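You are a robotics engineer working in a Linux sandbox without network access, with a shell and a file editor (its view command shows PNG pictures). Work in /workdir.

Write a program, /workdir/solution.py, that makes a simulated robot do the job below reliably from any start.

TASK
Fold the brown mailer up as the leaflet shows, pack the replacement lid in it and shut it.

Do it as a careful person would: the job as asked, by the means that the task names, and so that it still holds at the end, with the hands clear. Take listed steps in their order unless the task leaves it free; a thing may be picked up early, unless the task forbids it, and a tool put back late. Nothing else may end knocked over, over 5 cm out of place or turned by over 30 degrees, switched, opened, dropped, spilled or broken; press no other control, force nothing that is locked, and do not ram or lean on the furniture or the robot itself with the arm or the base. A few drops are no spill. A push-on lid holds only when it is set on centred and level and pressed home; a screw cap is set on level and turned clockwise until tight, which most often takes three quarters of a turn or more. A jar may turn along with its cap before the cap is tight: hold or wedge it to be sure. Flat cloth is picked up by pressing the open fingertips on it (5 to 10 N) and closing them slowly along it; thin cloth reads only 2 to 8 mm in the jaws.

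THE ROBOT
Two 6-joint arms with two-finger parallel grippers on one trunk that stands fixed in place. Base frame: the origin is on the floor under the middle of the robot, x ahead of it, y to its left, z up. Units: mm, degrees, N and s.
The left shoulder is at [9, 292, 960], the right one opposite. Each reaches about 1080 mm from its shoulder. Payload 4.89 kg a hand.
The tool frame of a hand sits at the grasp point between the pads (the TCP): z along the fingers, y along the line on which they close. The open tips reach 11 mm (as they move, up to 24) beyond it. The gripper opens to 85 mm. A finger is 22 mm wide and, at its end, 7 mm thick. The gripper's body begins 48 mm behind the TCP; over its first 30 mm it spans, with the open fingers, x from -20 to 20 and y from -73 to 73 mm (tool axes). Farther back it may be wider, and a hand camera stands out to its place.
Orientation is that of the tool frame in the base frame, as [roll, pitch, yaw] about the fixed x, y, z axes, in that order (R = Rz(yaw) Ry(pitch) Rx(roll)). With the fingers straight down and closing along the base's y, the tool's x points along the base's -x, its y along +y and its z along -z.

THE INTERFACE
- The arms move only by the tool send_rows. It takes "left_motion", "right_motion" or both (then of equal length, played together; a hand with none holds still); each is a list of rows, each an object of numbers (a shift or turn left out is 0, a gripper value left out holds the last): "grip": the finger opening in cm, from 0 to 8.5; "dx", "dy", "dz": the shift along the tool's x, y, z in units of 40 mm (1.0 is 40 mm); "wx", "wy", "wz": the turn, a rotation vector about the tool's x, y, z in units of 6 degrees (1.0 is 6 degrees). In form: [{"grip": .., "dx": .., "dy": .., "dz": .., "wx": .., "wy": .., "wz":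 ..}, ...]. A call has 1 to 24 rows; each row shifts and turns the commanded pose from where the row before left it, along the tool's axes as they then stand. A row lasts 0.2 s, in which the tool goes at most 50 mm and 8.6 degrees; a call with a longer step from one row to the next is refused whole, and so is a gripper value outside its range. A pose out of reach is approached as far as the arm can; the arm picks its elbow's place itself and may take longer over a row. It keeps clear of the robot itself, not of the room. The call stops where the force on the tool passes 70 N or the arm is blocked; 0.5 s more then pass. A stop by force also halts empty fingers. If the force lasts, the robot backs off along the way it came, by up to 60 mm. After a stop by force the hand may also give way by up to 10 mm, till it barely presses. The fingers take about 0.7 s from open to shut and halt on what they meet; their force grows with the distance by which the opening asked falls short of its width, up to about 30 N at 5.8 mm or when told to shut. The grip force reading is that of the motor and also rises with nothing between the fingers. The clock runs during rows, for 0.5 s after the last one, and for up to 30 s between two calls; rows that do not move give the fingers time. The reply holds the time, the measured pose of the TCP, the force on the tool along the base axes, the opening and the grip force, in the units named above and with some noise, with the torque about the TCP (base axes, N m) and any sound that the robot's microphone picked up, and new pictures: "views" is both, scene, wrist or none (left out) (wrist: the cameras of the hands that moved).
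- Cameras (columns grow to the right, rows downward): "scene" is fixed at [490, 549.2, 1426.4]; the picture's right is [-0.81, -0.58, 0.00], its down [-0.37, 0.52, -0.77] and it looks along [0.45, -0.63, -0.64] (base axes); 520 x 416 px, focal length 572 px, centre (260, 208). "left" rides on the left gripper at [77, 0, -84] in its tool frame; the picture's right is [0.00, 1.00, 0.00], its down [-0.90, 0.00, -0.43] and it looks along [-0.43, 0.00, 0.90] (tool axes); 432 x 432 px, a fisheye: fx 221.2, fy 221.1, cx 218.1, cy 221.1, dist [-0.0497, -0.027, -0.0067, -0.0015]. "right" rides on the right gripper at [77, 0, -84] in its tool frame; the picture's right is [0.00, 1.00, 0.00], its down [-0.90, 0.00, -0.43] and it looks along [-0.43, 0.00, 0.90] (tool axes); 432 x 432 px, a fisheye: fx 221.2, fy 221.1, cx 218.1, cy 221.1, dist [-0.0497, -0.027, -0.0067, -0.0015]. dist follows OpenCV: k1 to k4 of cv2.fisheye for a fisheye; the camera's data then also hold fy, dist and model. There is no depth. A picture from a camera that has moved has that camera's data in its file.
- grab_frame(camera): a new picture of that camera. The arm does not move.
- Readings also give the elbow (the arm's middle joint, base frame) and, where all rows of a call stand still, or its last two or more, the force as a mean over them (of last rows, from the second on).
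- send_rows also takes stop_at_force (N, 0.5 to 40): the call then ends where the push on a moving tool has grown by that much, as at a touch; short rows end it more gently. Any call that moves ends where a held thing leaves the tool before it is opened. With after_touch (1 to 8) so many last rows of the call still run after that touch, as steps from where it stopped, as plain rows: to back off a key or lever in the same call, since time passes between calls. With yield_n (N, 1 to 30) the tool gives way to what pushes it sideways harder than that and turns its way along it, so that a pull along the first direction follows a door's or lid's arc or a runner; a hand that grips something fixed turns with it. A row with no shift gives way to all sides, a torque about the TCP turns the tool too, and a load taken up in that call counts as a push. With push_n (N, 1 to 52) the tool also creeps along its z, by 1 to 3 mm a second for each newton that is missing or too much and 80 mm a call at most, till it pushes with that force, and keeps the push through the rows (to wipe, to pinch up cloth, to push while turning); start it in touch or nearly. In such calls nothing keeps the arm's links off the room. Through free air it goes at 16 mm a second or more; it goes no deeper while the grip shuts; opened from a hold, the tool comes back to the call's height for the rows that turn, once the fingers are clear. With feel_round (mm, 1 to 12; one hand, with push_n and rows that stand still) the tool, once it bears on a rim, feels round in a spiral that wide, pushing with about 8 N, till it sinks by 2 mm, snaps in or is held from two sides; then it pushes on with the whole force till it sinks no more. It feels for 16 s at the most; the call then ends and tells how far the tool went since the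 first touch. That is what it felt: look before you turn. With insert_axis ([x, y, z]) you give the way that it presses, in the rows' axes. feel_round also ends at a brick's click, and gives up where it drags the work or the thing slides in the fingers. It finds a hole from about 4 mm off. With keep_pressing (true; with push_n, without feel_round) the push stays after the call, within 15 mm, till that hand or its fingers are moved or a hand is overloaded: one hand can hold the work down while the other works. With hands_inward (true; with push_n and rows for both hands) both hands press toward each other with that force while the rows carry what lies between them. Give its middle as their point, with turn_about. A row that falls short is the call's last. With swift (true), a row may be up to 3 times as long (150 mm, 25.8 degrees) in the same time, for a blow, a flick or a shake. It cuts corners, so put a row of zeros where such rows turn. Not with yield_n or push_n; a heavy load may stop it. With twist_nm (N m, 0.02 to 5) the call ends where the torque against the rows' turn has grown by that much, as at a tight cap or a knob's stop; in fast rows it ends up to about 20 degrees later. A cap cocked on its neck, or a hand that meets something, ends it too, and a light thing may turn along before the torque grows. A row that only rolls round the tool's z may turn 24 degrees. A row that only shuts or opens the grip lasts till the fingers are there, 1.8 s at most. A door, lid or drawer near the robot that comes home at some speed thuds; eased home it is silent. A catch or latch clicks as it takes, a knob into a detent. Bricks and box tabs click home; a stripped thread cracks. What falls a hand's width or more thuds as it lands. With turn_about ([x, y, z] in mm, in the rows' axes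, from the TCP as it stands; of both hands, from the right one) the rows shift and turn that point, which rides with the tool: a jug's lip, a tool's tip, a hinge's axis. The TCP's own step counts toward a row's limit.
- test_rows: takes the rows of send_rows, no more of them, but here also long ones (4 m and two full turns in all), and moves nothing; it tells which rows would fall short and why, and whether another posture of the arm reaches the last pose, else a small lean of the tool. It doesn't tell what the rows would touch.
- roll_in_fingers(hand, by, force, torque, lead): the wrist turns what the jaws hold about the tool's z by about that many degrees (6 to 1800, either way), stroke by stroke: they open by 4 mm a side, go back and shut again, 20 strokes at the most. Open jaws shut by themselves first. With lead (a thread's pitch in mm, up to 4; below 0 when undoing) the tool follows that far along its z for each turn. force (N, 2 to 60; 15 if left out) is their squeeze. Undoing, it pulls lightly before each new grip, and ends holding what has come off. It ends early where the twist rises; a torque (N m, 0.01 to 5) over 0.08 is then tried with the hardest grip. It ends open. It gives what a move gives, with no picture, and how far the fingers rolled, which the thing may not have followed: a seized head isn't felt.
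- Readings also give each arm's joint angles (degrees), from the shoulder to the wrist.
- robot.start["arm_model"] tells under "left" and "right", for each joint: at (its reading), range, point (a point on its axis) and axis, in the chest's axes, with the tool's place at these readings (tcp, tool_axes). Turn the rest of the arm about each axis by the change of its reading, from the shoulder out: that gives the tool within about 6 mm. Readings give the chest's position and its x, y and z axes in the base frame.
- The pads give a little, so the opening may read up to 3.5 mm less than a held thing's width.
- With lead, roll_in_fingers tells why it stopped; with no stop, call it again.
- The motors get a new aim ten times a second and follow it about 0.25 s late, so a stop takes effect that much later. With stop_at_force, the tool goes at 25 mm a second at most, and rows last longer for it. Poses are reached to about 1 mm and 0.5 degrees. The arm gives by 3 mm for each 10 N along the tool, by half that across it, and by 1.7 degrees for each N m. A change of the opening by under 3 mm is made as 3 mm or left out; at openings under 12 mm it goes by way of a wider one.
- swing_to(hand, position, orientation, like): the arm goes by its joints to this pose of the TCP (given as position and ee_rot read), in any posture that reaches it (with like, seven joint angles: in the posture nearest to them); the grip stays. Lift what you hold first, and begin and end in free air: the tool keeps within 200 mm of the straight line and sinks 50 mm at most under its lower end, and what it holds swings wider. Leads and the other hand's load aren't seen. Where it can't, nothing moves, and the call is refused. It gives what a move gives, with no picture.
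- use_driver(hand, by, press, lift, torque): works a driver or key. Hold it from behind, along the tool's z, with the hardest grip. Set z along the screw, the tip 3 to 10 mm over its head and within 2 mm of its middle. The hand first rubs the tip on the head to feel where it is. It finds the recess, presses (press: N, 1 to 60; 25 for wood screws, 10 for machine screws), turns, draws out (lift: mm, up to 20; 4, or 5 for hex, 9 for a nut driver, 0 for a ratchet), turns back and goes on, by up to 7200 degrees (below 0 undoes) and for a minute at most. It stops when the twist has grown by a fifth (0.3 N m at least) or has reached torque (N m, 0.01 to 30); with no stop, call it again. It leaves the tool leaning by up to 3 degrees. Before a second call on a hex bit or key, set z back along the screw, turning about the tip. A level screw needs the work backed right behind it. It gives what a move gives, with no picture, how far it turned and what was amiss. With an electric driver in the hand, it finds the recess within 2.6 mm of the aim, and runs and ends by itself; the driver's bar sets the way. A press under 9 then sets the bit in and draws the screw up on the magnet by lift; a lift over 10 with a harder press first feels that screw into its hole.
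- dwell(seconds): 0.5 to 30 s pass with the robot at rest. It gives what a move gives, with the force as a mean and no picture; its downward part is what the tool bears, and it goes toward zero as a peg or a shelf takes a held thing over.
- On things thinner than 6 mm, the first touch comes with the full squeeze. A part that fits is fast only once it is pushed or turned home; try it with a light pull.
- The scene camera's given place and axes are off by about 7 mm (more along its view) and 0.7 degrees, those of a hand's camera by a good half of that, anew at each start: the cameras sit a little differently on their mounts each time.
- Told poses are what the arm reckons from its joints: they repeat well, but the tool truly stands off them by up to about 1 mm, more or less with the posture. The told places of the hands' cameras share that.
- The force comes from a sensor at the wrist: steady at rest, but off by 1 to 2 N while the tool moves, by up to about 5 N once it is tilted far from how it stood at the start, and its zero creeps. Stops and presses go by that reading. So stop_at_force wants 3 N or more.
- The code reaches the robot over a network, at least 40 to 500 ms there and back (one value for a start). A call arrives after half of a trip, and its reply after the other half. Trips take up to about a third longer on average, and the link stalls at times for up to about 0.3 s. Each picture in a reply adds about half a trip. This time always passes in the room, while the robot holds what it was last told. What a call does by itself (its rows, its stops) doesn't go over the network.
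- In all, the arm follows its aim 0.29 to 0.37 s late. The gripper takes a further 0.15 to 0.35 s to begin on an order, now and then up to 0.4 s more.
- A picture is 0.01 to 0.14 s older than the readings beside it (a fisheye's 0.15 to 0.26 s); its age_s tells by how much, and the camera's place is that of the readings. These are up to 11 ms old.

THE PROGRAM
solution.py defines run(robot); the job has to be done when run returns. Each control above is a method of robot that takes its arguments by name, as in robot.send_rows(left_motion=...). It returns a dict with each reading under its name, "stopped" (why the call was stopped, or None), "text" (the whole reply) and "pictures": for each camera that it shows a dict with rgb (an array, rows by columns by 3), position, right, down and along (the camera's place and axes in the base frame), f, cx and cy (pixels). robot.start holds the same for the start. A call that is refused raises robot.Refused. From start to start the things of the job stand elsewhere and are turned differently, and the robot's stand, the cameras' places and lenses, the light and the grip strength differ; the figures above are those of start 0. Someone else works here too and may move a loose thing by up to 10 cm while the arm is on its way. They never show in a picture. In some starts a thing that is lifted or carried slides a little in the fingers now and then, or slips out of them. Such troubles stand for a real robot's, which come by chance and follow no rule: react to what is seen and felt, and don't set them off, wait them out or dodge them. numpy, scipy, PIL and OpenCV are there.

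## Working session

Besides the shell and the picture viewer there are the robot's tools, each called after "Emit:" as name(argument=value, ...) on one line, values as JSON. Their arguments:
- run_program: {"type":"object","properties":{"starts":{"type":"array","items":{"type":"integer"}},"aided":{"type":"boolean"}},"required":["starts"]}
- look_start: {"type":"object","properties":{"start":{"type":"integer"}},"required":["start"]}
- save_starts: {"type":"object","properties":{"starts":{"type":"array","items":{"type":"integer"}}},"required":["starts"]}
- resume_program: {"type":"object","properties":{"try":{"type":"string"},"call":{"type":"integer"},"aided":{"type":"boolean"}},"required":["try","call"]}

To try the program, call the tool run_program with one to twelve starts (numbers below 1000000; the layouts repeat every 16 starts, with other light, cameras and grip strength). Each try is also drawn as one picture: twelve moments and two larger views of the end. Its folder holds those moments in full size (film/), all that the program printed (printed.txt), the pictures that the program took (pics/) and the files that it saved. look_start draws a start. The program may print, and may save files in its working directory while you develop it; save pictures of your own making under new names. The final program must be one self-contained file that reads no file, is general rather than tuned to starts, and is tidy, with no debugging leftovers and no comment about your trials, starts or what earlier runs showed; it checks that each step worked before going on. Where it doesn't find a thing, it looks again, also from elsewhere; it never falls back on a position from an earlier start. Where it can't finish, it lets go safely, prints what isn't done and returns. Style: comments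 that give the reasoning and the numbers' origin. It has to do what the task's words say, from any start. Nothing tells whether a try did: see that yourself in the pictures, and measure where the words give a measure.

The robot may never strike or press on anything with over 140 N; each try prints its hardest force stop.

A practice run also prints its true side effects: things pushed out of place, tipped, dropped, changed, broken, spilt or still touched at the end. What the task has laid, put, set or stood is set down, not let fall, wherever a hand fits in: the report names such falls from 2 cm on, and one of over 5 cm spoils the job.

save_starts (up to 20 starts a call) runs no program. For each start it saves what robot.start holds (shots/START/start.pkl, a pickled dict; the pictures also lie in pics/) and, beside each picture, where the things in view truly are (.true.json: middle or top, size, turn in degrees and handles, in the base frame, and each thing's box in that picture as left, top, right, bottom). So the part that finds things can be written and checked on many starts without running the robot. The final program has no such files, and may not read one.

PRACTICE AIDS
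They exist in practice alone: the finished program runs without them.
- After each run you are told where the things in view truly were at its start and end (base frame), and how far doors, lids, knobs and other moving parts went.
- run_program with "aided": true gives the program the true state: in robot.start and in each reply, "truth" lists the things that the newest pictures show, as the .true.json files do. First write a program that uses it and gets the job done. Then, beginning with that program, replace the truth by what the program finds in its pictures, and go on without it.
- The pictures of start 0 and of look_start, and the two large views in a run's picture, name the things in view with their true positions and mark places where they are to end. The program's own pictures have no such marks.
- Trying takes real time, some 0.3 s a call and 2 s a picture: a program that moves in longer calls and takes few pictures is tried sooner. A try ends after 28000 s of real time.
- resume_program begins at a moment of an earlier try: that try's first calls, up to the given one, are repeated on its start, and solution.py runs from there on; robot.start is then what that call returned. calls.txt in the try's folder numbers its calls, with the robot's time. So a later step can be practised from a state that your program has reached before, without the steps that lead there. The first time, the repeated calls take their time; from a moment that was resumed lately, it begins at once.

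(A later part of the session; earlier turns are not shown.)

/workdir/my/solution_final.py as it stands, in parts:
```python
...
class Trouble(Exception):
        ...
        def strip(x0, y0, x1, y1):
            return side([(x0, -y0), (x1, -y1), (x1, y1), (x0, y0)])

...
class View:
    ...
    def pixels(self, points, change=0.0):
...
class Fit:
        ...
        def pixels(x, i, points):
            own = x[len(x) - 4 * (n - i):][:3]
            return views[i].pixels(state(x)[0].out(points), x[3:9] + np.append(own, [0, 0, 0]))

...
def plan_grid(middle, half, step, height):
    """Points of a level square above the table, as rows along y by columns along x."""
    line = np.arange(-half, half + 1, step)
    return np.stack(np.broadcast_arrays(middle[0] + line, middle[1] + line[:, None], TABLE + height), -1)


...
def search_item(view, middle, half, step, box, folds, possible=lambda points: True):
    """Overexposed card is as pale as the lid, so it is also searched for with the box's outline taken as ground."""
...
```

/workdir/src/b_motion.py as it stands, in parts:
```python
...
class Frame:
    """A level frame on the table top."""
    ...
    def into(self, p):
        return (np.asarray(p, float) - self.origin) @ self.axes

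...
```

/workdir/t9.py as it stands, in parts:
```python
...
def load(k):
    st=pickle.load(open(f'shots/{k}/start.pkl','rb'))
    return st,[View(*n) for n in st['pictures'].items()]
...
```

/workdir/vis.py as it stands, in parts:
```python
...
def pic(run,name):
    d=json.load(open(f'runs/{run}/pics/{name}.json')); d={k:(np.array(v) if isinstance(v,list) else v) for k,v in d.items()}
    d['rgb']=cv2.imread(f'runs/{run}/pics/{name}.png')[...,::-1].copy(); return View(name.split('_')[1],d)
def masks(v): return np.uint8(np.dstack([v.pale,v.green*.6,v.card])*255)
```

Emit:
run_program(starts=[263,265,275,276,280,285,272,274], aided=true)

```text
start 263: the program ran to its end; ended at 1766 s after 935 calls; force stops 0; side effects: none; picture: runs/119_start263/film.png
truly, at the start (base frame, mm): brown mailer middle [534.0, 653.0, 741.0], turned -2.0 degrees; replacement lid middle [800.0, 258.0, 756.0], turned 1.0 degrees; brown mailer inside top [534.0, 657.0, 743.0], turned -2.0 degrees; brown mailer left back ear middle [422.0, 741.0, 741.0], turned to 0.0 degrees (shut 90.0, open 0.0); brown mailer left lid wing middle [437.0, 827.0, 741.0], turned to 0.0 degrees (shut 90.0, open 0.0); brown mailer left inner wall middle [347.0, 660.0, 741.0], turned to 0.0 degrees (shut 90.0, open 0.0); brown mailer left wall top middle [379.0, 659.0, 741.0], turned to 0.0 degrees (shut 90.0, open 0.0); brown mailer left outer wall middle [412.0, 657.0, 741.0], turned to -0.0 degrees (shut 90.0, open 0.0); brown mailer back wall middle [537.0, 738.0, 741.0], turned to -0.0 degrees (shut 90.0, open 0.0); brown mailer lid middle [540.0, 822.0, 741.0], turned to -0.0 degrees (shut 90.0, open 0.0); brown mailer left front ear middle [416.0, 573.0, 741.0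], turned to -0.0 degrees (shut 90.0, open 0.0); brown mailer tuck flap middle [544.0, 902.0, 741.0], turned to -0.0 degrees (shut 90.0, open 0.0); brown mailer front wall middle [531.0, 568.0, 741.0], turned to 0.0 degrees (shut 90.0, open 0.0); brown mailer right lid wing middle [644.0, 819.0, 741.0], turned to 0.0 degrees (shut 90.0, open 0.0)
truly, at the end (base frame, mm): brown mailer left wall top middle [568.0, 486.0, 799.0], turned to 93.2 degrees (shut 90.0, open 0.0); brown mailer left outer wall middle [566.0, 488.0, 771.0], turned to 89.5 degrees (shut 90.0, open 0.0); brown mailer left inner wall middle [571.0, 483.0, 771.0], turned to 86.1 degrees (shut 90.0, open 0.0); brown mailer lid middle [633.0, 423.0, 797.0], turned to 91.5 degrees (shut 90.0, open 0.0); brown mailer back wall middle [672.0, 462.0, 771.0], turned to 90.9 degrees (shut 90.0, open 0.0); brown mailer front wall middle [592.0, 382.0, 770.0], turned to 89.5 degrees (shut 90.0, open 0.0); brown mailer right wall top middle [697.0, 359.0, 799.0], turned to 90.6 degrees (shut 90.0, open 0.0); brown mailer right lid wing middle [691.0, 365.0, 776.0], turned to 90.8 degrees (shut 90.0, open 0.0); brown mailer right inner wall middle [694.0, 362.0, 771.0], turned to 88.7 degrees (shut 90.0, open 0.0)
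truly, parts that move: brown mailer left back ear turns from 90 (shut) to 0 (open) degrees: 0 at the start, -53.6 to 149.5 on the way, 89.5 at the end; brown mailer left lid wing turns from 90 (shut) to 0 (open) degrees: 0 at the start, 0 to 161.9 on the way, 96.4 at the end; brown mailer left inner wall turns from 90 (shut) to 0 (open) degrees: 0 at the start, 0 to 109.8 on the way, 86.1 at the end; brown mailer left wall top turns from 90 (shut) to 0 (open) degrees: 0 at the start, 0 to 99.5 on the way, 93.2 at the end; brown mailer left outer wall turns from 90 (shut) to 0 (open) degrees: -0 at the start, -0 to 90.4 on the way, 89.5 at the end; brown mailer back wall turns from 90 (shut) to 0 (open) degrees: -0 at the start, -0.1 to 153.4 on the way, 90.9 at the end; brown mailer lid turns from 90 (shut) to 0 (open) degrees: -0 at the start, -63.2 to 91.5 on the way, 91.5 at the end; brown mailer left front ear turns from 90 (shut) to 0 (open) degrees: -0 at the start, -27.3 to 150.7 on the way, 89.5 at the end

start 265: the program ran to its end; ended at 2125 s after 1006 calls; force stops 0; side effects: none; picture: runs/119_start265/film.png
truly, at the start (base frame, mm): brown mailer middle [456.0, 560.0, 741.0], turned -55.0 degrees; replacement lid middle [681.0, 389.0, 756.0], turned -156.0 degrees; brown mailer inside top [459.0, 562.0, 743.0], turned -55.0 degrees; brown mailer front wall middle [386.0, 512.0, 741.0], turned to 0.0 degrees (shut 90.0, open 0.0); brown mailer right front ear middle [452.0, 418.0, 741.0], turned to -0.0 degrees (shut 90.0, open 0.0); brown mailer left front ear middle [321.0, 606.0, 741.0], turned to -0.0 degrees (shut 90.0, open 0.0); brown mailer right outer wall middle [526.0, 460.0, 741.0], turned to -0.0 degrees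 (shut 90.0, open 0.0); brown mailer left outer wall middle [386.0, 661.0, 741.0], turned to -0.0 degrees (shut 90.0, open 0.0); brown mailer right wall top middle [544.0, 433.0, 741.0], turned to 0.0 degrees (shut 90.0, open 0.0); brown mailer back wall middle [526.0, 609.0, 741.0], turned to -0.0 degrees (shut 90.0, open 0.0); brown mailer left wall top middle [367.0, 687.0, 741.0], turned to 0.0 degrees (shut 90.0, open 0.0); brown mailer right inner wall middle [562.0, 407.0, 741.0], turned to 0.0 degrees (shut 90.0, open 0.0); brown mailer right back ear middle [590.0, 514.0, 741.0], turned to 0.0 degrees (shut 90.0, open 0.0); brown mailer left inner wall middle [349.0, 713.0, 741.0], turned to 0.0 degrees (shut 90.0, open 0.0); brown mailer left back ear middle [459.0, 703.0, 741.0], turned to 0.0 degrees (shut 90.0, open 0.0); brown mailer lid middle [595.0, 657.0, 741.0], turned to -0.0 degrees (shut 90.0, open 0.0)
truly, at the end (base frame, mm): brown mailer left wall top middle [537.0, 444.0, 799.0], turned to 92.3 degrees (shut 90.0, open 0.0); brown mailer left outer wall middle [534.0, 446.0, 771.0], turned to 89.5 degrees (shut 90.0, open 0.0); brown mailer left lid wing middle [545.0, 437.0, 776.0], turned to 95.6 degrees (shut 90.0, open 0.0); brown mailer left inner wall middle [539.0, 441.0, 771.0], turned to 87.0 degrees (shut 90.0, open 0.0); brown mailer lid middle [603.0, 383.0, 797.0], turned to 91.5 degrees (shut 90.0, open 0.0); brown mailer back wall middle [641.0, 424.0, 771.0], turned to 90.9 degrees (shut 90.0, open 0.0); brown mailer front wall middle [565.0, 341.0, 770.0], turned to 89.5 degrees (shut 90.0, open 0.0); brown mailer right wall top middle [669.0, 322.0, 800.0], turned to 90.2 degrees (shut 90.0, open 0.0); brown mailer right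 inner wall middle [667.0, 324.0, 771.0], turned to 89.0 degrees (shut 90.0, open 0.0); brown mailer right outer wall middle [672.0, 319.0, 771.0], turned to 89.5 degrees (shut 90.0, open 0.0)
truly, parts that move: brown mailer front wall turns from 90 (shut) to 0 (open) degrees: 0 at the start, -0.9 to 146.3 on the way, 89.5 at the end; brown mailer right front ear turns from 90 (shut) to 0 (open) degrees: -0 at the start, -27.6 to 151.8 on the way, 89.5 at the end; brown mailer left front ear turns from 90 (shut) to 0 (open) degrees: -0 at the start, -27.6 to 149.6 on the way, 89.5 at the end; brown mailer right outer wall turns from 90 (shut) to 0 (open) degrees: -0 at the start, -0 to 90.4 on the way, 89.5 at the end; brown mailer left outer wall turns from 90 (shut) to 0 (open) degrees: -0 at the start, -0 to 90.4 on the way, 89.5 at the end; brown mailer right wall top turns from 90 (shut) to 0 (open) degrees: 0 at the start, 0 to 99.2 on the way, 90.2 at the end; brown mailer back wall turns from 90 (shut) to 0 (open) degrees: -0 at the start, -0.1 to 152.9 on the way, 90.9 at the end; brown mailer left wall top turns from 90 (shut) to 0 (open) degrees: 0 at the start, 0 to 99.3 on the way, 92.3 at the end
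Rolling a side wall in has not worked yet.
While rolling a side wall in: the tabs of a side wall did not click home.

start 275: the program ran to its end; ended at 1990 s after 859 calls; force stops 0; side effects: none; picture: runs/119_start275/film.png
truly, at the start (base frame, mm): brown mailer middle [598.0, 566.0, 741.0], turned 8.0 degrees; replacement lid middle [692.0, 350.0, 756.0], turned 157.0 degrees; brown mailer inside top [597.0, 570.0, 743.0], turned 8.0 degrees; brown mailer left inner wall middle [413.0, 540.0, 741.0], turned to 0.0 degrees (shut 90.0, open 0.0); brown mailer left wall top middle [445.0, 544.0, 741.0], turned to 0.0 degrees (shut 90.0, open 0.0); brown mailer left outer wall middle [477.0, 549.0, 741.0], turned to -0.0 degrees (shut 90.0, open 0.0); brown mailer left front ear middle [496.0, 467.0, 741.0], turned to -0.0 degrees (shut 90.0, open 0.0); brown mailer left back ear middle [472.0, 633.0, 741.0], turned to 0.0 degrees (shut 90.0, open 0.0); brown mailer left lid wing middle [471.0, 720.0, 741.0], turned to 0.0 degrees (shut 90.0, open 0.0); brown mailer front wall middle [610.0, 482.0, 741.0], turned to 0.0 degrees (shut 90.0, open 0.0); brown mailer back wall middle [586.0, 651.0, 741.0], turned to -0.0 degrees (shut 90.0, open 0.0); brown mailer lid middle [574.0, 734.0, 741.0], turned to -0.0 degrees (shut 90.0, open 0.0)
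truly, at the end (base frame, mm): brown mailer left wall top middle [574.0, 474.0, 799.0], turned to 92.9 degrees (shut 90.0, open 0.0); brown mailer left outer wall middle [572.0, 476.0, 771.0], turned to 89.5 degrees (shut 90.0, open 0.0); brown mailer left lid wing middle [581.0, 467.0, 776.0], turned to 93.3 degrees (shut 90.0, open 0.0); brown mailer left inner wall middle [577.0, 471.0, 771.0], turned to 86.4 degrees (shut 90.0, open 0.0); brown mailer lid middle [639.0, 412.0, 797.0], turned to 91.5 degrees (shut 90.0, open 0.0); brown mailer back wall middle [678.0, 451.0, 771.0], turned to 90.9 degrees (shut 90.0, open 0.0); brown mailer front wall middle [600.0, 370.0, 770.0], turned to 89.5 degrees (shut 90.0, open 0.0); brown mailer right wall top middle [704.0, 349.0, 800.0], turned to 87.2 degrees (shut 90.0, open 0.0)
truly, parts that move: brown mailer left inner wall turns from 90 (shut) to 0 (open) degrees: 0 at the start, 0 to 108.4 on the way, 86.4 at the end; brown mailer left wall top turns from 90 (shut) to 0 (open) degrees: 0 at the start, 0 to 99.5 on the way, 92.9 at the end; brown mailer left outer wall turns from 90 (shut) to 0 (open) degrees: -0 at the start, -0 to 90.4 on the way, 89.5 at the end; brown mailer left front ear turns from 90 (shut) to 0 (open) degrees: -0 at the start, -43.6 to 149.2 on the way, 89.5 at the end; brown mailer left back ear turns from 90 (shut) to 0 (open) degrees: 0 at the start, -54.1 to 150 on the way, 89.5 at the end; brown mailer left lid wing turns from 90 (shut) to 0 (open) degrees: 0 at the start, 0 to 159.4 on the way, 93.3 at the end; brown mailer front wall turns from 90 (shut) to 0 (open) degrees: 0 at the start, 0 to 150.6 on the way, 89.5 at the end; brown mailer back wall turns from 90 (shut) to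 0 (open) degrees: -0 at the start, -0 to 153.5 on the way, 90.9 at the end

start 276: the program ran to its end; ended at 1659 s after 844 calls; force stops 0; side effects: none; picture: runs/119_start276/film.png
truly, at the start (base frame, mm): brown mailer middle [565.0, 548.0, 741.0], turned -54.0 degrees; replacement lid middle [840.0, 288.0, 756.0], turned -168.0 degrees; brown mailer inside top [568.0, 551.0, 743.0], turned -54.0 degrees; brown mailer left front ear middle [430.0, 592.0, 741.0], turned to -0.0 degrees (shut 90.0, open 0.0); brown mailer left outer wall middle [494.0, 648.0, 741.0], turned to -0.0 degrees (shut 90.0, open 0.0); brown mailer front wall middle [496.0, 499.0, 741.0], turned to 0.0 degrees (shut 90.0, open 0.0); brown mailer left wall top middle [475.0, 674.0, 741.0], turned to 0.0 degrees (shut 90.0, open 0.0); brown mailer left inner wall middle [456.0, 700.0, 741.0], turned to 0.0 degrees (shut 90.0, open 0.0); brown mailer left back ear middle [567.0, 691.0, 741.0], turned to 0.0 degrees (shut 90.0, open 0.0); brown mailer back wall middle [635.0, 598.0, 741.0], turned to -0.0 degrees (shut 90.0, open 0.0); brown mailer right front ear middle [564.0, 406.0, 741.0], turned to -0.0 degrees (shut 90.0, open 0.0); brown mailer right outer wall middle [636.0, 449.0, 741.0], turned to -0.0 degrees (shut 90.0, open 0.0); brown mailer left lid wing middle [643.0, 731.0, 741.0], turned to 0.0 degrees (shut 90.0, open 0.0); brown mailer right back ear middle [700.0, 504.0, 741.0], turned to 0.0 degrees (shut 90.0, open 0.0); brown mailer lid middle [703.0, 647.0, 741.0], turned to -0.0 degrees (shut 90.0, open 0.0); brown mailer right wall top middle [655.0, 422.0, 741.0], turned to 0.0 degrees (shut 90.0, open 0.0)
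truly, at the end (base frame, mm): brown mailer left wall top middle [536.0, 439.0, 799.0], turned to 93.1 degrees (shut 90.0, open 0.0); brown mailer left outer wall middle [534.0, 441.0, 771.0], turned to 89.5 degrees (shut 90.0, open 0.0); brown mailer left inner wall middle [539.0, 436.0, 771.0], turned to 86.2 degrees (shut 90.0, open 0.0); brown mailer lid middle [604.0, 379.0, 797.0], turned to 91.5 degrees (shut 90.0, open 0.0); brown mailer back wall middle [641.0, 421.0, 771.0], turned to 90.9 degrees (shut 90.0, open 0.0); leaflet middle [797.0, 844.0, 873.0], turned -40.0 degrees; brown mailer front wall middle [566.0, 336.0, 770.0], turned to 89.5 degrees (shut 90.0, open 0.0); brown mailer right wall top middle [671.0, 319.0, 799.0], turned to 90.7 degrees (shut 90.0, open 0.0); brown mailer right inner wall middle [668.0, 321.0, 771.0], turned to 88.6 degrees (shut 90.0, open 0.0); brown mailer right outer wall middle [674.0, 317.0, 771.0], turned to 89.5 degrees (shut 90.0, open 0.0)
truly, parts that move: brown mailer left front ear turns from 90 (shut) to 0 (open) degrees: -0 at the start, -40.6 to 145.6 on the way, 89.5 at the end; brown mailer left outer wall turns from 90 (shut) to 0 (open) degrees: -0 at the start, -0 to 90.4 on the way, 89.5 at the end; brown mailer front wall turns from 90 (shut) to 0 (open) degrees: 0 at the start, 0 to 149.9 on the way, 89.5 at the end; brown mailer left wall top turns from 90 (shut) to 0 (open) degrees: 0 at the start, 0 to 99.6 on the way, 93.1 at the end; brown mailer left inner wall turns from 90 (shut) to 0 (open) degrees: 0 at the start, 0 to 106.8 on the way, 86.2 at the end; brown mailer left back ear turns from 90 (shut) to 0 (open) degrees: 0 at the start, -46.2 to 149.5 on the way, 89.5 at the end;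 brown mailer back wall turns from 90 (shut) to 0 (open) degrees: -0 at the start, -0 to 151.3 on the way, 90.9 at the end; brown mailer right front ear turns from 90 (shut) to 0 (open) degrees: -0 at the start, -40.6 to 149.8 on the way, 89.5 at the end

start 280: the program ran to its end; ended at 516 s after 246 calls; force stops 0; side effects: none; picture: runs/119_start280/film.png
truly, at the start (base frame, mm): brown mailer middle [469.0, 646.0, 741.0], turned -37.0 degrees; replacement lid middle [594.0, 353.0, 756.0], turned 47.0 degrees; brown mailer inside top [471.0, 649.0, 743.0], turned -37.0 degrees; brown mailer right front ear middle [510.0, 510.0, 741.0], turned to -0.0 degrees (shut 90.0, open 0.0); brown mailer front wall middle [417.0, 578.0, 741.0], turned to 0.0 degrees (shut 90.0, open 0.0); brown mailer right outer wall middle [567.0, 572.0, 741.0], turned to -0.0 degrees (shut 90.0, open 0.0); brown mailer right wall top middle [592.0, 553.0, 741.0], turned to 0.0 degrees (shut 90.0, open 0.0); brown mailer left front ear middle [326.0, 648.0, 741.0], turned to -0.0 degrees (shut 90.0, open 0.0); brown mailer right inner wall middle [618.0, 534.0, 741.0], turned to 0.0 degrees (shut 90.0, open 0.0); brown mailer right back ear middle [611.0, 644.0, 741.0], turned to 0.0 degrees (shut 90.0, open 0.0); brown mailer left outer wall middle [371.0, 720.0, 741.0], turned to -0.0 degrees (shut 90.0, open 0.0); brown mailer back wall middle [520.0, 714.0, 741.0], turned to -0.0 degrees (shut 90.0, open 0.0); brown mailer left wall top middle [345.0, 739.0, 741.0], turned to 0.0 degrees (shut 90.0, open 0.0); brown mailer left back ear middle [428.0, 782.0, 741.0], turned to 0.0 degrees (shut 90.0, open 0.0); brown mailer left inner wall middle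 [320.0, 759.0, 741.0], turned to 0.0 degrees (shut 90.0, open 0.0)
truly, at the end (base frame, mm): brown mailer middle [431.0, 438.0, 742.0], turned -50.0 degrees; replacement lid middle [595.0, 353.0, 756.0], turned 48.0 degrees; brown mailer inside top [434.0, 440.0, 743.0], turned -50.0 degrees; brown mailer back wall middle [496.0, 493.0, 742.0], turned to -0.0 degrees (shut 90.0, open 0.0); brown mailer lid middle [560.0, 548.0, 742.0], turned to -0.0 degrees (shut 90.0, open 0.0); brown mailer right lid wing middle [628.0, 469.0, 742.0], turned to 0.0 degrees (shut 90.0, open 0.0); brown mailer right back ear middle [570.0, 405.0, 742.0], turned to 0.0 degrees (shut 90.0, open 0.0); brown mailer tuck flap middle [621.0, 600.0, 742.0], turned to 0.0 degrees (shut 90.0, open 0.0); brown mailer right outer wall middle [511.0, 344.0, 742.0], turned to 0.0 degrees (shut 90.0, open 0.0); brown mailer left lid wing middle [494.0, 627.0, 742.0], turned to 0.0 degrees (shut 90.0, open 0.0); brown mailer left back ear middle [421.0, 580.0, 742.0], turned to 0.0 degrees (shut 90.0, open 0.0); brown mailer right wall top middle [532.0, 320.0, 742.0], turned to -0.0 degrees (shut 90.0, open 0.0); brown mailer right inner wall middle [552.0, 296.0, 742.0], turned to 0.0 degrees (shut 90.0, open 0.0); brown mailer left outer wall middle [352.0, 531.0, 742.0], turned to 0.0 degrees (shut 90.0, open 0.0); brown mailer front wall middle [366.0, 382.0, 741.0], turned to -0.0 degrees (shut 90.0, open 0.0); brown mailer right front ear middle [442.0, 296.0, 741.0], turned to 0.0 degrees (shut 90.0, open 0.0)
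truly, parts that move: brown mailer right front ear turns from 90 (shut) to 0 (open) degrees: -0 at the start, -0 to -0 on the way, 0 at the end; brown mailer front wall turns from 90 (shut) to 0 (open) degrees: 0 at the start, 0 to 0 on the way, -0 at the end; brown mailer right outer wall turns from 90 (shut) to 0 (open) degrees: -0 at the start, -0 to -0 on the way, 0 at the end; brown mailer right wall top turns from 90 (shut) to 0 (open) degrees: 0 at the start, 0 to 0 on the way, -0 at the end; brown mailer left front ear turns from 90 (shut) to 0 (open) degrees: -0 at the start, -0 to -0 on the way, 0 at the end; brown mailer right inner wall turns from 90 (shut) to 0 (open) degrees: 0 at the start, 0 to 0 on the way, 0 at the end; brown mailer right back ear turns from 90 (shut) to 0 (open) degrees: 0 at the start, 0 to 0 on the way, 0 at the end; brown mailer left outer wall turns from 90 (shut) to 0 (open) degrees: -0 at the start, -0 to -0 on the way, 0 at the end

start 285: the program ran to its end; ended at 1609 s after 863 calls; force stops 0; side effects: none; picture: runs/119_start285/film.png
truly, at the start (base frame, mm): brown mailer middle [536.0, 573.0, 741.0], turned -68.0 degrees; replacement lid middle [761.0, 360.0, 756.0], turned -129.0 degrees; brown mailer inside top [540.0, 574.0, 743.0], turned -68.0 degrees; brown mailer front wall middle [457.0, 541.0, 741.0], turned to 0.0 degrees (shut 90.0, open 0.0); brown mailer back wall middle [616.0, 605.0, 741.0], turned to -0.0 degrees (shut 90.0, open 0.0); brown mailer right outer wall middle [582.0, 459.0, 741.0], turned to -0.0 degrees (shut 90.0, open 0.0); brown mailer right front ear middle [501.0, 435.0, 741.0], turned to -0.0 degrees (shut 90.0, open 0.0); brown mailer left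 front ear middle [415.0, 648.0, 741.0], turned to -0.0 degrees (shut 90.0, open 0.0); brown mailer left outer wall middle [490.0, 686.0, 741.0], turned to -0.0 degrees (shut 90.0, open 0.0); brown mailer right wall top middle [594.0, 429.0, 741.0], turned to 0.0 degrees (shut 90.0, open 0.0); brown mailer left wall top middle [478.0, 716.0, 741.0], turned to 0.0 degrees (shut 90.0, open 0.0); brown mailer right back ear middle [657.0, 498.0, 741.0], turned to 0.0 degrees (shut 90.0, open 0.0); brown mailer left back ear middle [571.0, 711.0, 741.0], turned to 0.0 degrees (shut 90.0, open 0.0); brown mailer right inner wall middle [606.0, 400.0, 741.0], turned to 0.0 degrees (shut 90.0, open 0.0); brown mailer left inner wall middle [466.0, 746.0, 741.0], turned to 0.0 degrees (shut 90.0, open 0.0); brown mailer lid middle [693.0, 636.0, 741.0], turned to -0.0 degrees (shut 90.0, open 0.0)
truly, at the end (base frame, mm): brown mailer left wall top middle [537.0, 449.0, 799.0], turned to 92.7 degrees (shut 90.0, open 0.0); brown mailer left outer wall middle [534.0, 452.0, 771.0], turned to 89.5 degrees (shut 90.0, open 0.0); brown mailer left inner wall middle [539.0, 447.0, 771.0], turned to 86.6 degrees (shut 90.0, open 0.0); brown mailer lid middle [602.0, 387.0, 797.0], turned to 91.5 degrees (shut 90.0, open 0.0); brown mailer back wall middle [640.0, 427.0, 771.0], turned to 90.9 degrees (shut 90.0, open 0.0); brown mailer front wall middle [562.0, 346.0, 770.0], turned to 89.5 degrees (shut 90.0, open 0.0); brown mailer right wall top middle [666.0, 324.0, 799.0], turned to 91.1 degrees (shut 90.0, open 0.0); brown mailer right inner wall middle [663.0, 326.0, 771.0], turned to 88.2 degrees (shut 90.0, open 0.0); brown mailer right outer wall middle [669.0, 321.0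, 771.0], turned to 89.5 degrees (shut 90.0, open 0.0)
truly, parts that move: brown mailer front wall turns from 90 (shut) to 0 (open) degrees: 0 at the start, 0 to 152.9 on the way, 89.5 at the end; brown mailer back wall turns from 90 (shut) to 0 (open) degrees: -0 at the start, -0 to 151.7 on the way, 90.9 at the end; brown mailer right outer wall turns from 90 (shut) to 0 (open) degrees: -0 at the start, -0 to 90.4 on the way, 89.5 at the end; brown mailer right front ear turns from 90 (shut) to 0 (open) degrees: -0 at the start, -51.7 to 148.8 on the way, 89.5 at the end; brown mailer left front ear turns from 90 (shut) to 0 (open) degrees: -0 at the start, -51.7 to 149.3 on the way, 89.5 at the end; brown mailer left outer wall turns from 90 (shut) to 0 (open) degrees: -0 at the start, -0 to 90.4 on the way, 89.5 at the end; brown mailer right wall top turns from 90 (shut) to 0 (open) degrees: 0 at the start, 0 to 98.7 on the way, 91.1 at the end; brown mailer left wall top turns from 90 (shut) to 0 (open) degrees: 0 at the start, 0 to 99.6 on the way, 92.7 at the end

start 272: the program ran to its end; ended at 1720 s after 828 calls; force stops 0; side effects: none; picture: runs/119_start272/film.png
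truly, at the start (base frame, mm): brown mailer middle [783.0, -115.0, 741.0], turned -50.0 degrees; replacement lid middle [722.0, -381.0, 756.0], turned 53.0 degrees; brown mailer inside top [786.0, -112.0, 743.0], turned -50.0 degrees; brown mailer left inner wall middle [664.0, 29.0, 741.0], turned to 0.0 degrees (shut 90.0, open 0.0); brown mailer left wall top middle [685.0, 4.0, 741.0], turned to 0.0 degrees (shut 90.0, open 0.0); brown mailer left outer wall middle [705.0, -21.0, 741.0], turned to -0.0 degrees (shut 90.0, open 0.0); brown mailer left front ear middle [645.0, -80.0, 741.0], turned to -0.0 degrees (shut 90.0, open 0.0); brown mailer left back ear middle [775.0, 27.0, 741.0], turned to 0.0 degrees (shut 90.0, open 0.0); brown mailer left lid wing middle [849.0, 73.0, 741.0], turned to 0.0 degrees (shut 90.0, open 0.0); brown mailer front wall middle [718.0, -169.0, 741.0], turned to 0.0 degrees (shut 90.0, open 0.0); brown mailer back wall middle [849.0, -60.0, 741.0], turned to -0.0 degrees (shut 90.0, open 0.0)
truly, at the end (base frame, mm): brown mailer left wall top middle [698.0, 354.0, 799.0], turned to 93.3 degrees (shut 90.0, open 0.0); brown mailer left outer wall middle [698.0, 358.0, 771.0], turned to 89.5 degrees (shut 90.0, open 0.0); brown mailer left inner wall middle [698.0, 351.0, 771.0], turned to 86.0 degrees (shut 90.0, open 0.0); brown mailer left lid wing middle [699.0, 344.0, 776.0], turned to 96.0 degrees (shut 90.0, open 0.0); brown mailer lid middle [702.0, 264.0, 797.0], turned to 91.5 degrees (shut 90.0, open 0.0); brown mailer front wall middle [645.0, 262.0, 770.0], turned to 89.5 degrees (shut 90.0, open 0.0)
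truly, parts that move: brown mailer left inner wall turns from 90 (shut) to 0 (open) degrees: 0 at the start, 0 to 109.4 on the way, 86 at the end; brown mailer left wall top turns from 90 (shut) to 0 (open) degrees: 0 at the start, 0 to 99.6 on the way, 93.3 at the end; brown mailer left outer wall turns from 90 (shut) to 0 (open) degrees: -0 at the start, -0 to 90.4 on the way, 89.5 at the end; brown mailer left front ear turns from 90 (shut) to 0 (open) degrees: -0 at the start, -47.1 to 145.7 on the way, 89.5 at the end; brown mailer left back ear turns from 90 (shut) to 0 (open) degrees: 0 at the start, -40.8 to 150.7 on the way, 89.5 at the end; brown mailer left lid wing turns from 90 (shut) to 0 (open) degrees: 0 at the start, 0 to 161.2 on the way, 96 at the end; brown mailer front wall turns from 90 (shut) to 0 (open) degrees: 0 at the start, 0 to 151.5 on the way, 89.5 at the end; brown mailer back wall turns from 90 (shut) to 0 (open) degrees: -0 at the start, -0 to 150 on the way, 90.9 at the end

start 274: the program ran to its end; ended at 1807 s after 757 calls; force stops 0; side effects: none; picture: runs/119_start274/film.png
truly, at the start (base frame, mm): brown mailer middle [704.0, 99.0, 741.0], turned -82.0 degrees; replacement lid middle [779.0, -208.0, 756.0], turned -92.0 degrees; brown mailer inside top [708.0, 100.0, 743.0], turned -82.0 degrees; brown mailer left inner wall middle [678.0, 284.0, 741.0], turned to 0.0 degrees (shut 90.0, open 0.0); brown mailer left wall top middle [682.0, 253.0, 741.0], turned to 0.0 degrees (shut 90.0, open 0.0); brown mailer left outer wall middle [687.0, 221.0, 741.0], turned to -0.0 degrees (shut 90.0, open 0.0); brown mailer left front ear middle [604.0, 201.0, 741.0], turned to -0.0 degrees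 (shut 90.0, open 0.0); brown mailer left back ear middle [771.0, 225.0, 741.0], turned to 0.0 degrees (shut 90.0, open 0.0); brown mailer right inner wall middle [730.0, -86.0, 741.0], turned to 0.0 degrees (shut 90.0, open 0.0); brown mailer front wall middle [619.0, 87.0, 741.0], turned to 0.0 degrees (shut 90.0, open 0.0); brown mailer left lid wing middle [858.0, 225.0, 741.0], turned to 0.0 degrees (shut 90.0, open 0.0); brown mailer right wall top middle [726.0, -54.0, 741.0], turned to 0.0 degrees (shut 90.0, open 0.0); brown mailer back wall middle [789.0, 111.0, 741.0], turned to -0.0 degrees (shut 90.0, open 0.0); brown mailer right front ear middle [637.0, -26.0, 741.0], turned to -0.0 degrees (shut 90.0, open 0.0); brown mailer right outer wall middle [721.0, -22.0, 741.0], turned to -0.0 degrees (shut 90.0, open 0.0); brown mailer lid middle [872.0, 123.0, 741.0], turned to -0.0 degrees (shut 90.0, open 0.0)
truly, at the end (base frame, mm): brown mailer left wall top middle [694.0, 338.0, 799.0], turned to 93.0 degrees (shut 90.0, open 0.0); brown mailer left outer wall middle [694.0, 341.0, 771.0], turned to 89.5 degrees (shut 90.0, open 0.0); brown mailer left inner wall middle [694.0, 334.0, 771.0], turned to 86.3 degrees (shut 90.0, open 0.0); brown mailer lid middle [697.0, 248.0, 797.0], turned to 91.5 degrees (shut 90.0, open 0.0); brown mailer front wall middle [640.0, 246.0, 770.0], turned to 89.5 degrees (shut 90.0, open 0.0)
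truly, parts that move: brown mailer left inner wall turns from 90 (shut) to 0 (open) degrees: 0 at the start, 0 to 109.8 on the way, 86.3 at the end; brown mailer left wall top turns from 90 (shut) to 0 (open) degrees: 0 at the start, 0 to 99.4 on the way, 93 at the end; brown mailer left outer wall turns from 90 (shut) to 0 (open) degrees: -0 at the start, -0 to 90.4 on the way, 89.5 at the end; brown mailer left front ear turns from 90 (shut) to 0 (open) degrees: -0 at the start, -43.3 to 149.2 on the way, 89.5 at the end; brown mailer left back ear turns from 90 (shut) to 0 (open) degrees: 0 at the start, -47.6 to 154.8 on the way, 89.5 at the end; brown mailer right inner wall turns from 90 (shut) to 0 (open) degrees: 0 at the start, 0 to 103.1 on the way, 89 at the end; brown mailer front wall turns from 90 (shut) to 0 (open) degrees: 0 at the start, 0 to 150.6 on the way, 89.5 at the end; brown mailer left lid wing turns from 90 (shut) to 0 (open) degrees: 0 at the start, 0 to 161.1 on the way, 96.1 at the end
```

```bash
cd /workdir; ./oddities 8; grep -c "out of reach" runs/119*/log.txt; grep -h "ears " runs/119*/log.txt | grep -v DONE | head; grep -E "item (way|carr)| item \[" runs/119*/log.txt | cut -c6-120
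```

```text
== 119_start263 
   packed [-0.2 -2.9] 46
#935 DONE 13 tucking the fl | m 0.86 0.86 0.75 0.61 | err [ 1.7 -3.2 -0.5] | bench [-8.3 70.2  0.4] | lid=89(92) flap=82(88)
== 119_start265 Rolling a side wall in has not worked yet.
While rolling a side wall in: the tabs of a side wall did not click home.
   MOVED replacement lid [681.0, 389.0, 756.0] [660.0, 484.0, 756.0]
#644 FAILED 7 rolling a side | m 0.88 0.91 0.78 0.70 | err [-0.4 -3.3  0.3] | bench [-3.1  1.5  1.1] | Lo=87(90) Lt=55(90) Li=54(89) front=90(89) back=88(90)
#758 trouble the tabs of a side wall did not click home: off [0.8 1. ] 0.4 | Li=87 Lo=90 Lt=93 Rfe=90 Ri=88 Ro=90 Rt=93 back=90 flap=2 front=90 lid=-10 | l F[ 0  0 -1] w46.1 r F[ 1 -1  0] w9.6
   packed [ 0.6 -1.3] -104
#1006 DONE 13 tucking the fl | m 0.87 0.87 0.78 0.63 | err [-1.8 -2.3  0.1] | bench [-5.4 71.6  2.2] | lid=89(92) flap=84(88)
== 119_start272 
   packed [-1.7  2.6] -144
#828 DONE 13 tucking the fl | m 0.82 0.78 0.76 0.64 | err [-3.2  1.5  0.3] | bench [-18.9  75.3   2.5] | lid=89(92) flap=80(88)
== 119_start274 
   packed [-1.6 -5.2] 56
#757 DONE 13 tucking the fl | m 0.89 0.89 0.78 0.75 | err [0.7 1.  0.5] | bench [ 0.9 70.6  2.1] | lid=89(92) flap=81(88)
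== 119_start275 
   packed [ 0.7 -1.9] -145
#859 DONE 13 tucking the fl | m 0.85 0.85 0.77 0.60 | err [-0.6 -1.9 -0.3] | bench [ 3.9 66.6  1.1] | lid=89(92) flap=80(88)
== 119_start276 
   packed [1.3 1.2] -126
#844 DONE 13 tucking the fl | m 0.86 0.86 0.77 0.72 | err [-0.9  1.   0.1] | bench [-1.9 69.8  3.3] | lid=89(92) flap=84(88)
== 119_start280 
TROUBLE the blank could not be slid to the edge of the table
#246 trouble: off [-0.2 -1. ] 0.1 |  | l F[0 0 0] w0.0 r F[-1  1  0] w0.0
== 119_start285 
   packed [2.8 0.6] -84
#863 DONE 13 tucking the fl | m 0.86 0.86 0.79 0.68 | err [1.8 0.2 0.1] | bench [-8.4 72.6  0.8] | lid=89(92) flap=80(88)
runs/119_start263/log.txt:0
runs/119_start265/log.txt:0
runs/119_start272/log.txt:0
runs/119_start274/log.txt:0
runs/119_start275/log.txt:0
runs/119_start276/log.txt:0
runs/119_start280/log.txt:0
runs/119_start285/log.txt:0
119_start263/log.txt:   item [-0.5 -2.8 -1. ] at [227.   86.1]
119_start263/log.txt:#26 item way -100 room 105
119_start263/log.txt:#33 item carried True
119_start263/log.txt:   item [ 2.6 -3.7  0. ] at [224.1 284.7]
119_start263/log.txt:   item [ 3.6 -3.5  0. ] at [229.2 280.3]
119_start263/log.txt:#123 item way -46 room 85
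119_start263/log.txt:#131 item carried True
119_start263/log.txt:   item [-0.4 -1.3  0. ] at [-308.6  255.2]
119_start263/log.txt:   item [-0.4 -2.5  0. ] at [-307.7  254.4]
119_start263/log.txt:#750 item way 0 room 156
119_start263/log.txt:   item [-0.4 -1.6  0. ] at [-308.4  255. ]
119_start263/log.txt:#779 item way 0 room 157
119_start263/log.txt:   item [ 0.4 -2.7  0. ] at [-307.   254.8]
119_start263/log.txt:#809 item way 0 room 156
119_start263/log.txt:   item [-0.6 -2.7  0. ] at [-307.8  254.1]
119_start263/log.txt:#842 item way 0 room 156
119_start263/log.txt:#850 item carried True
119_start265/log.txt:   item [ 2.5 -0.8 -4. ] at [ 42.  122.8]
119_start265/log.txt:#24 item way -38 room 292
119_start265/log.txt:   item [3.1 0.7 7. ] at [-37.2 174.1]
119_start265/log.txt:#46 item way -29 room 364
119_start265/log.txt:#53 item carried True
119_start265/log.txt:   item [1.5 2.  7. ] at [217.3 277.9]
119_start265/log.txt:   item [  1.7   1.4 -13. ] at [220.3 279.3]
119_start265/log.txt:#124 item way -49 room 114
119_start265/log.txt:#133 item carried True
119_start265/log.txt:   item [1.5 1.3 7. ] at [-313.2  249.5]
119_start265/log.txt:   item [1.5 0.7 7. ] at [-313.8  249.7]
119_start265/log.txt:#906 item way 0 room 163
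119_start265/log.txt:#914 item carried True
119_start272/log.txt:   item [-4.   5.9  7. ] at [623.5  88.8]
119_start272/log.txt:   item [-3.5  6.9  7. ] at [622.8  86.9]
119_start272/log.txt:   item [2.1 2.3 7. ] at [621.2  94. ]
119_start272/log.txt:#724 item way -75 room 120
119_start272/log.txt:#737 item carried True
119_start274/log.txt:   item [ 0.1 -1.6 -8. ] at [463.3 148.1]
119_start274/log.txt:   item [-0.3 -1.9 -8. ] at [463.2 147.4]
119_start274/log.txt:   item [ 4.3 -0.5 -8. ] at [467.9 148.5]
119_start274/log.txt:#657 item way -60 room 184
119_start274/log.txt:#668 item carried True
119_start275/log.txt:   item [2.9 1.9 3. ] at [77.2 56.9]
119_start275/log.txt:#25 item way -104 room 265
119_start275/log.txt:#34 item carried True
119_start275/log.txt:   item [-0.8  0.7  4. ] at [216.1 281.3]
119_start275/log.txt:   item [-0.   1.1  4. ] at [214.6 281.4]
119_start275/log.txt:#110 item way -46 room 94
119_start275/log.txt:#117 item carried True
119_start275/log.txt:   item [1.2 2.8 4. ] at [-316.2  252.1]
119_start275/log.txt:   item [1.7 1.4 4. ] at [-317.1  253.2]
119_start275/log.txt:#757 item way -15 room 175
119_start275/log.txt:#766 item carried True
119_start276/log.txt:   item [0.2 0.7 8. ] at [225.  162.5]
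119_start276/log.txt:#23 item way -46 room 111
119_start276/log.txt:#32 item carried True
119_start276/log.txt:   item [ -2.   -0.9 -12. ] at [215.9 279.1]
119_start276/log.txt:   item [ -1.8  -0.8 -12. ] at [218.4 280.6]
119_start276/log.txt:#101 item way -48 room 111
119_start276/log.txt:#111 item carried True
119_start276/log.txt:   item [0.9 0.7 8. ] at [-315.8  246.7]
119_start276/log.txt:   item [0.1 0.1 8. ] at [-315.9  247.7]
119_start276/log.txt:#747 item way 0 room 167
119_start276/log.txt:#757 item carried True
119_start280/log.txt:   item [ 2.1 -1.6 -7. ] at [ 3.1 53.6]
119_start285/log.txt:   item [-0.4  4.   9. ] at [126.5 158.8]
119_start285/log.txt:#25 item way -13 room 196
119_start285/log.txt:#33 item carried True
119_start285/log.txt:   item [ -0.7   1.4 -11. ] at [218.2 275.2]
119_start285/log.txt:   item [ -0.6   1.3 -11. ] at [217.3 276.4]
119_start285/log.txt:#104 item way -48 room 117
119_start285/log.txt:#114 item carried True
119_start285/log.txt:   item [-0.9  3.6  9. ] at [-311.8  247.1]
119_start285/log.txt:   item [-0.1  3.8  9. ] at [-311.6  246.3]
119_start285/log.txt:#757 item way 0 room 156
119_start285/log.txt:#768 item carried True
```

```bash
cd /workdir && sed -n '/DONE 10/,/DONE 11/p' runs/119_start263/log.txt | cut -c1-200; sed -n '/DONE 6/,/DONE 7/p' runs/119_start265/log.txt | cut -c1-200; python3 - <<'EOF'
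import glob,re,collections
D=collections.defaultdict(list)
for f in sorted(glob.glob('runs/*/log.txt')):
    if int(f[5:8])<81: continue
    for l in open(f):
        m=re.match(r'#\d+ (DONE|FAILED) (\d+) .*?\| m ([\d. ]+) \|',l)
        if m:
            v=list(map(float,m.group(3).split()))
            if len(v)>1:
                if m.group(1)=='FAILED': print(f[5:17],l[:24],v,l.split('|')[-1].strip()[:90])
                else: D[int(m.group(2))].append(round(max(v[1:])-v[0],2))
for k in sorted(D): print(k,sorted(D[k])[-8:],len(D[k]))
EOF
```

```text
#737 DONE 10 folding the tu | m 0.90 0.90 0.84 0.82 | err [ 1.3 -2.2 -0.5] | bench [-9.2 70.2  1. ] | lid=-4(-4) flap=52(54)
   item [-0.4 -2.5  0. ] at [-307.7  254.4]
#750 item way 0 room 156
   item not in place
#766 item in box [np.float32(0.0), np.float32(0.0025510204)]
   item [-0.4 -1.6  0. ] at [-308.4  255. ]
#779 item way 0 room 157
   item not in place
#797 item in box [np.float32(0.0), np.float32(0.0)]
   item [ 0.4 -2.7  0. ] at [-307.   254.8]
#809 item way 0 room 156
   item not in place
#829 item in box [np.float32(0.0), np.float32(0.03830295)]
   item [-0.6 -2.7  0. ] at [-307.8  254.1]
#842 item way 0 room 156
#846 item gripped 58.3
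#850 item carried True
#862 item in box [np.float32(1.0), np.float32(1.0)]
   packed [-0.2 -2.9] 46
#869 DONE 11 packing the re | m 0.91 | err [ 1.3 -2.2 -0.5] | bench [-9.2 70.2  1. ] | 
#581 DONE 6 rolling a side | m 0.92 0.92 0.73 0.75 | err [-0.8 -2.3  0.3] | bench [-4.3  3.1  0.6] | Ro=90(90) Rt=95(94) Ri=85(86) front=88(87) back=89(90)
   TEXT heard: click, click
#644 FAILED 7 rolling a side | m 0.88 0.91 0.78 0.70 | err [-0.4 -3.3  0.3] | bench [-3.1  1.5  1.1] | Lo=87(90) Lt=55(90) Li=54(89) front=90(89) back=88(90)
#758 trouble the tabs of a side wall did not click home: off [0.8 1. ] 0.4 | Li=87 Lo=90 Lt=93 Rfe=90 Ri=88 Ro=90 Rt=93 back=90 flap=2 front=90 lid=-10 | l F[ 0  0 -1] w46.1 r F[ 1 -1  0] w9.6
#772 DONE 7 rolling a side | m 0.88 0.87 0.78 0.69 | err [-0.9 -3.4  0.3] | bench [-2.8 -0.9  1.6] | Lo=89(90) Lt=94(93) Li=85(87) front=91(90) back=88(90)
081_start245 #850 FAILED 13 tucking t [0.5, 0.59, 0.83, 0.83] lid=35(35) flap=72(71)
081_start245 #899 FAILED 13 tucking t [0.53, 0.58, 0.84, 0.83] lid=36(35) flap=74(73)
081_start245 #950 FAILED 13 tucking t [0.54, 0.57, 0.83, 0.83] lid=36(35) flap=75(74)
090_start245 #886 FAILED 13 tucking t [0.62, 0.83, 0.84, 0.85] lid=53(53) flap=55(54)
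090_start245 #947 FAILED 13 tucking t [0.62, 0.82, 0.83, 0.84] lid=53(53) flap=55(54)
090_start245 #1011 FAILED 13 tucking  [0.57, 0.84, 0.84, 0.85] lid=53(53) flap=54(54)
095_start248 #373 FAILED 2 folding th [0.85, 0.87, 0.88, 0.89] Rfe=-14(-13) Rbe=-25(-25) front=88(88) back=86(86)
095_start248 #564 FAILED 4 raising a  [0.86, 0.87, 0.88, 0.97] Lo=0(0)
096_start250 #645 FAILED 7 rolling a  [0.72, 0.72, 0.72, 0.92] Lo=39(34) Lt=-5(-0) Li=-4(-0) front=91(90) back=89(89)
096_start250 #783 FAILED 8 folding a  [0.72, 0.72, 0.79, 0.79] Rw=1(0)
096_start250 #954 FAILED 10 folding t [0.68, 0.87, 0.87, 0.88] lid=-7(-8) flap=4(4)
096_start250 #1158 FAILED 12 lowering [0.68, 0.53, 0.91, 0.91] lid=-5(-6) flap=53(54)
097_start250 #912 FAILED 12 lowering  [0.69, 0.5, 0.6, 0.89] lid=-5(-7) flap=53(54)
107_start249 #1082 FAILED 13 tucking  [0.6, 0.86, 0.86, 0.87] lid=50(51) flap=69(67)
107_start249 #1106 FAILED 13 tucking  [0.55, 0.84, 0.83, 0.84] lid=51(51) flap=67(67)
109_start249 #1112 FAILED 13 tucking  [0.64, 0.84, 0.84, 0.85] lid=53(53) flap=54(54)
109_start249 #1165 FAILED 13 tucking  [0.58, 0.86, 0.86, 0.86] lid=54(53) flap=54(54)
111_start265 #641 FAILED 6 rolling a  [0.7, 0.91, 0.91, 0.74] Ro=49(51) Rt=42(?) Ri=42(72) front=84(84) back=78(77)
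111_start265 #774 FAILED 6 rolling a  [0.71, 0.89, 0.92, 0.75] Ro=49(50) Rt=42(?) Ri=42(72) front=86(86) back=84(84)
111_start265 #942 FAILED 6 rolling a  [0.71, 0.89, 0.92, 0.75] Ro=49(50) Rt=44(35) Ri=45(73) front=85(86) back=84(84)
111_start265 #1085 FAILED 6 rolling a [0.7, 0.91, 0.92, 0.75] Ro=49(50) Rt=42(?) Ri=42(73) front=85(85) back=84(84)
117_start265 #472 FAILED 3 folding th [0.96, 0.96, 0.96, 0.96] Lfe=86(91) Lbe=92(87) front=87(86) back=89(90)
117_start265 #574 FAILED 3 folding th [0.96, 0.96, 0.96, 0.96] Lfe=86(91) Lbe=92(90) front=88(87) back=90(90)
117_start265 #681 FAILED 3 folding th [0.94, 0.94, 0.94, 0.94] Lfe=86(91) Lbe=93(90) front=88(87) back=90(90)
117_start265 #784 FAILED 3 folding th [0.96, 0.96, 0.96, 0.96] Lfe=86(91) Lbe=91(90) front=88(87) back=90(90)
119_start265 #644 FAILED 7 rolling a  [0.88, 0.91, 0.78, 0.7] Lo=87(90) Lt=55(90) Li=54(89) front=90(89) back=88(90)
0 [-0.01, -0.01, -0.01, -0.01, 0.0, 0.0, 0.0, 0.0] 39
1 [0.0, 0.01, 0.01, 0.01, 0.01, 0.01, 0.01, 0.01] 39
2 [-0.01, 0.0, 0.0, 0.0, 0.0, 0.0, 0.0, 0.0] 40
3 [0.0, 0.0, 0.0, 0.0, 0.0, 0.0, 0.01, 0.01] 40
4 [0.01, 0.01, 0.01, 0.01, 0.01, 0.01, 0.01, 0.02] 40
5 [0.01, 0.01, 0.01, 0.01, 0.01, 0.01, 0.01, 0.03] 40
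6 [0.01, 0.01, 0.01, 0.01, 0.01, 0.01, 0.02, 0.02] 38
7 [0.01, 0.02, 0.02, 0.02, 0.02, 0.02, 0.02, 0.02] 39
8 [-0.03, -0.03, -0.03, -0.03, -0.03, -0.03, -0.03, -0.02] 39
9 [-0.03, -0.03, -0.03, -0.03, -0.03, -0.02, -0.02, -0.01] 39
10 [0.0, 0.0, 0.01, 0.01, 0.01, 0.01, 0.01, 0.01] 41
12 [0.01, 0.01, 0.01, 0.01, 0.01, 0.01, 0.01, 0.01] 44
13 [0.01, 0.01, 0.01, 0.01, 0.02, 0.02, 0.02, 0.02] 44
```

```bash
cd /workdir && cat vis.py | head -40; ls runs/119_start263/pics | tail -60 | tr '\n' ' '
```

```text
from dev import *
import json,time
def truth(st):
    T={}
    for f in glob.glob(f'shots/{st}/pics/*.true.json'):
        t=json.load(open(f)); t=t['things'] if isinstance(t,dict) else t
        T.update({x['name']:x for x in t})
    return T
def rel(true,f): return np.append(true.into(f.origin)[:2],wrap(f.yaw-true.yaw))
def both(n,v): return {(n,1):v,(n,-1):v}
STAGES={'raise_back []':{'back':88,'lid':-9,'flap':3,**both('back ear',-22)},'raise_front []':{'front':88,**both('front ear',-22)},
 'fold_ears [1, False]':{('front ear',1):88,('back ear',1):90,'back':78,'front':82},'fold_ears [-1, True]':{('front ear',-1):88,('back ear',-1):90,'back':89,'front':89},
 'raise_side [-1]':{('outer',-1):46},'raise_side [1]':{('outer',1):46},'roll_side [1, False]':{('outer',1):90,('top',1):95,('inner',1):85},'roll_side [-1, True]':{('outer',-1):90,('top',-1):95,('inner',-1):85},
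 'fold_wing [1]':{('wing',1):95},'fold_wing [-1]':{('wing',-1):95},'fold_flap []':{'flap':54,'lid':-5},'pack_item []':{},'lower_lid []':{'lid':45,'flap':66},'tuck_flap []':{'lid':91,'flap':88}}
def draw(f,views,k=2):
    out=[]
    for v,(rim,normal,edge) in zip(views,f.debug[0]):
        im=cv2.resize(v.rgb.astype(np.uint8),None,fx=k,fy=k,interpolation=cv2.INTER_CUBIC)
        uv=v.pixels(f.box.out(folded(rim,f.folds)),f.mount-v.mount)
        for p,e in zip(uv,edge):
            ok=np.isfinite(e[0])
            cv2.circle(im,tuple(np.int32(np.round((p+.5)*k-.5))),1,(0,0,255) if ok else (255,0,0),-1)
        out.append(im[20*k:280*k,40*k:400*k])
    return out
def pic(run,name):
    d=json.load(open(f'runs/{run}/pics/{name}.json')); d={k:(np.array(v) if isinstance(v,list) else v) for k,v in d.items()}
    d['rgb']=cv2.imread(f'runs/{run}/pics/{name}.png')[...,::-1].copy(); return View(name.split('_')[1],d)
def masks(v): return np.uint8(np.dstack([v.pale,v.green*.6,v.card])*255)
841_left.json 841_left.png 846_left.json 846_left.png 854_left.json 854_left.png 857_left.json 857_left.png 860_scene.json 860_scene.png 861_left.json 861_left.png 862_right.json 862_right.png 868_left.json 868_left.png 871_left.json 871_left.png 874_left.json 874_left.png 884_left.json 884_left.png 887_left.json 887_left.png 892_scene.json 892_scene.png 893_left.json 893_left.png 894_right.json 894_right.png 901_left.json 901_left.png 904_left.json 904_left.png 906_left.json 906_left.png 910_left.json 910_left.png 920_left.json 920_left.png 923_left.json 923_left.png 927_left.json 927_left.png 930_left.json 930_left.png 934_left.json 934_left.png 945_left.json 945_left.png 948_left.json 948_left.png 953_left.json 953_left.png 989_left.json 989_left.png 992_left.json 992_left.png 995_left.json 995_left.png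 
```

```bash
cd /workdir && cat > t44.py <<'EOF'
from vis import *
from PIL import Image
run='119_start263'; S=pickle.load(open(f'runs/{run}/states.pkl','rb')); d=S[737]; box=Frame(*d['box']); item=Frame(*d['item']); ims=[]
for f in sorted(glob.glob(f'runs/{run}/pics/*left.json'),key=lambda f:int(f.split('/')[-1].split('_')[0])):
    m=json.load(open(f)); p=np.array(m['position'])
    if p[2]<900 and np.linalg.norm(p[:2]-item.origin[:2])<160:
        n=f.split('/')[-1][:-5]; v=pic(run,n); it,sc=search_item(v,item.origin,160,2,box,d['folds'])
        print(n,p,sc,box.into(it.origin)-box.into(item.origin))
        g=plan_grid(item.origin,160,1,14); im=np.uint8(v.at(v.rgb,v.pixels(g))); cv2.circle(im,tuple(np.int32(it.origin[:2]-item.origin[:2]+160)),30,(255,0,0),1); cv2.circle(im,(160,160),30,(0,0,255),1)
        ims.append(np.hstack([v.picture['rgb'],masks(v),cv2.resize(im,(432,432))]))
Image.fromarray(np.vstack(ims[1:4])).save('my/a.png')
EOF
python3 t44.py
```

```text
817_left [482.2 689.5 859.3] 1.6740904 [0.  2.8 0. ]
846_left [483.3 688.7 858.6] 1.6721008 [-1.4  4.3  0. ]
874_left [483.5 688.2 858.9] 1.6747966 [0. 0. 0.]
906_left [482.5 688.1 859.6] 1.6564207 [-1.4  4.3  0. ]
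```

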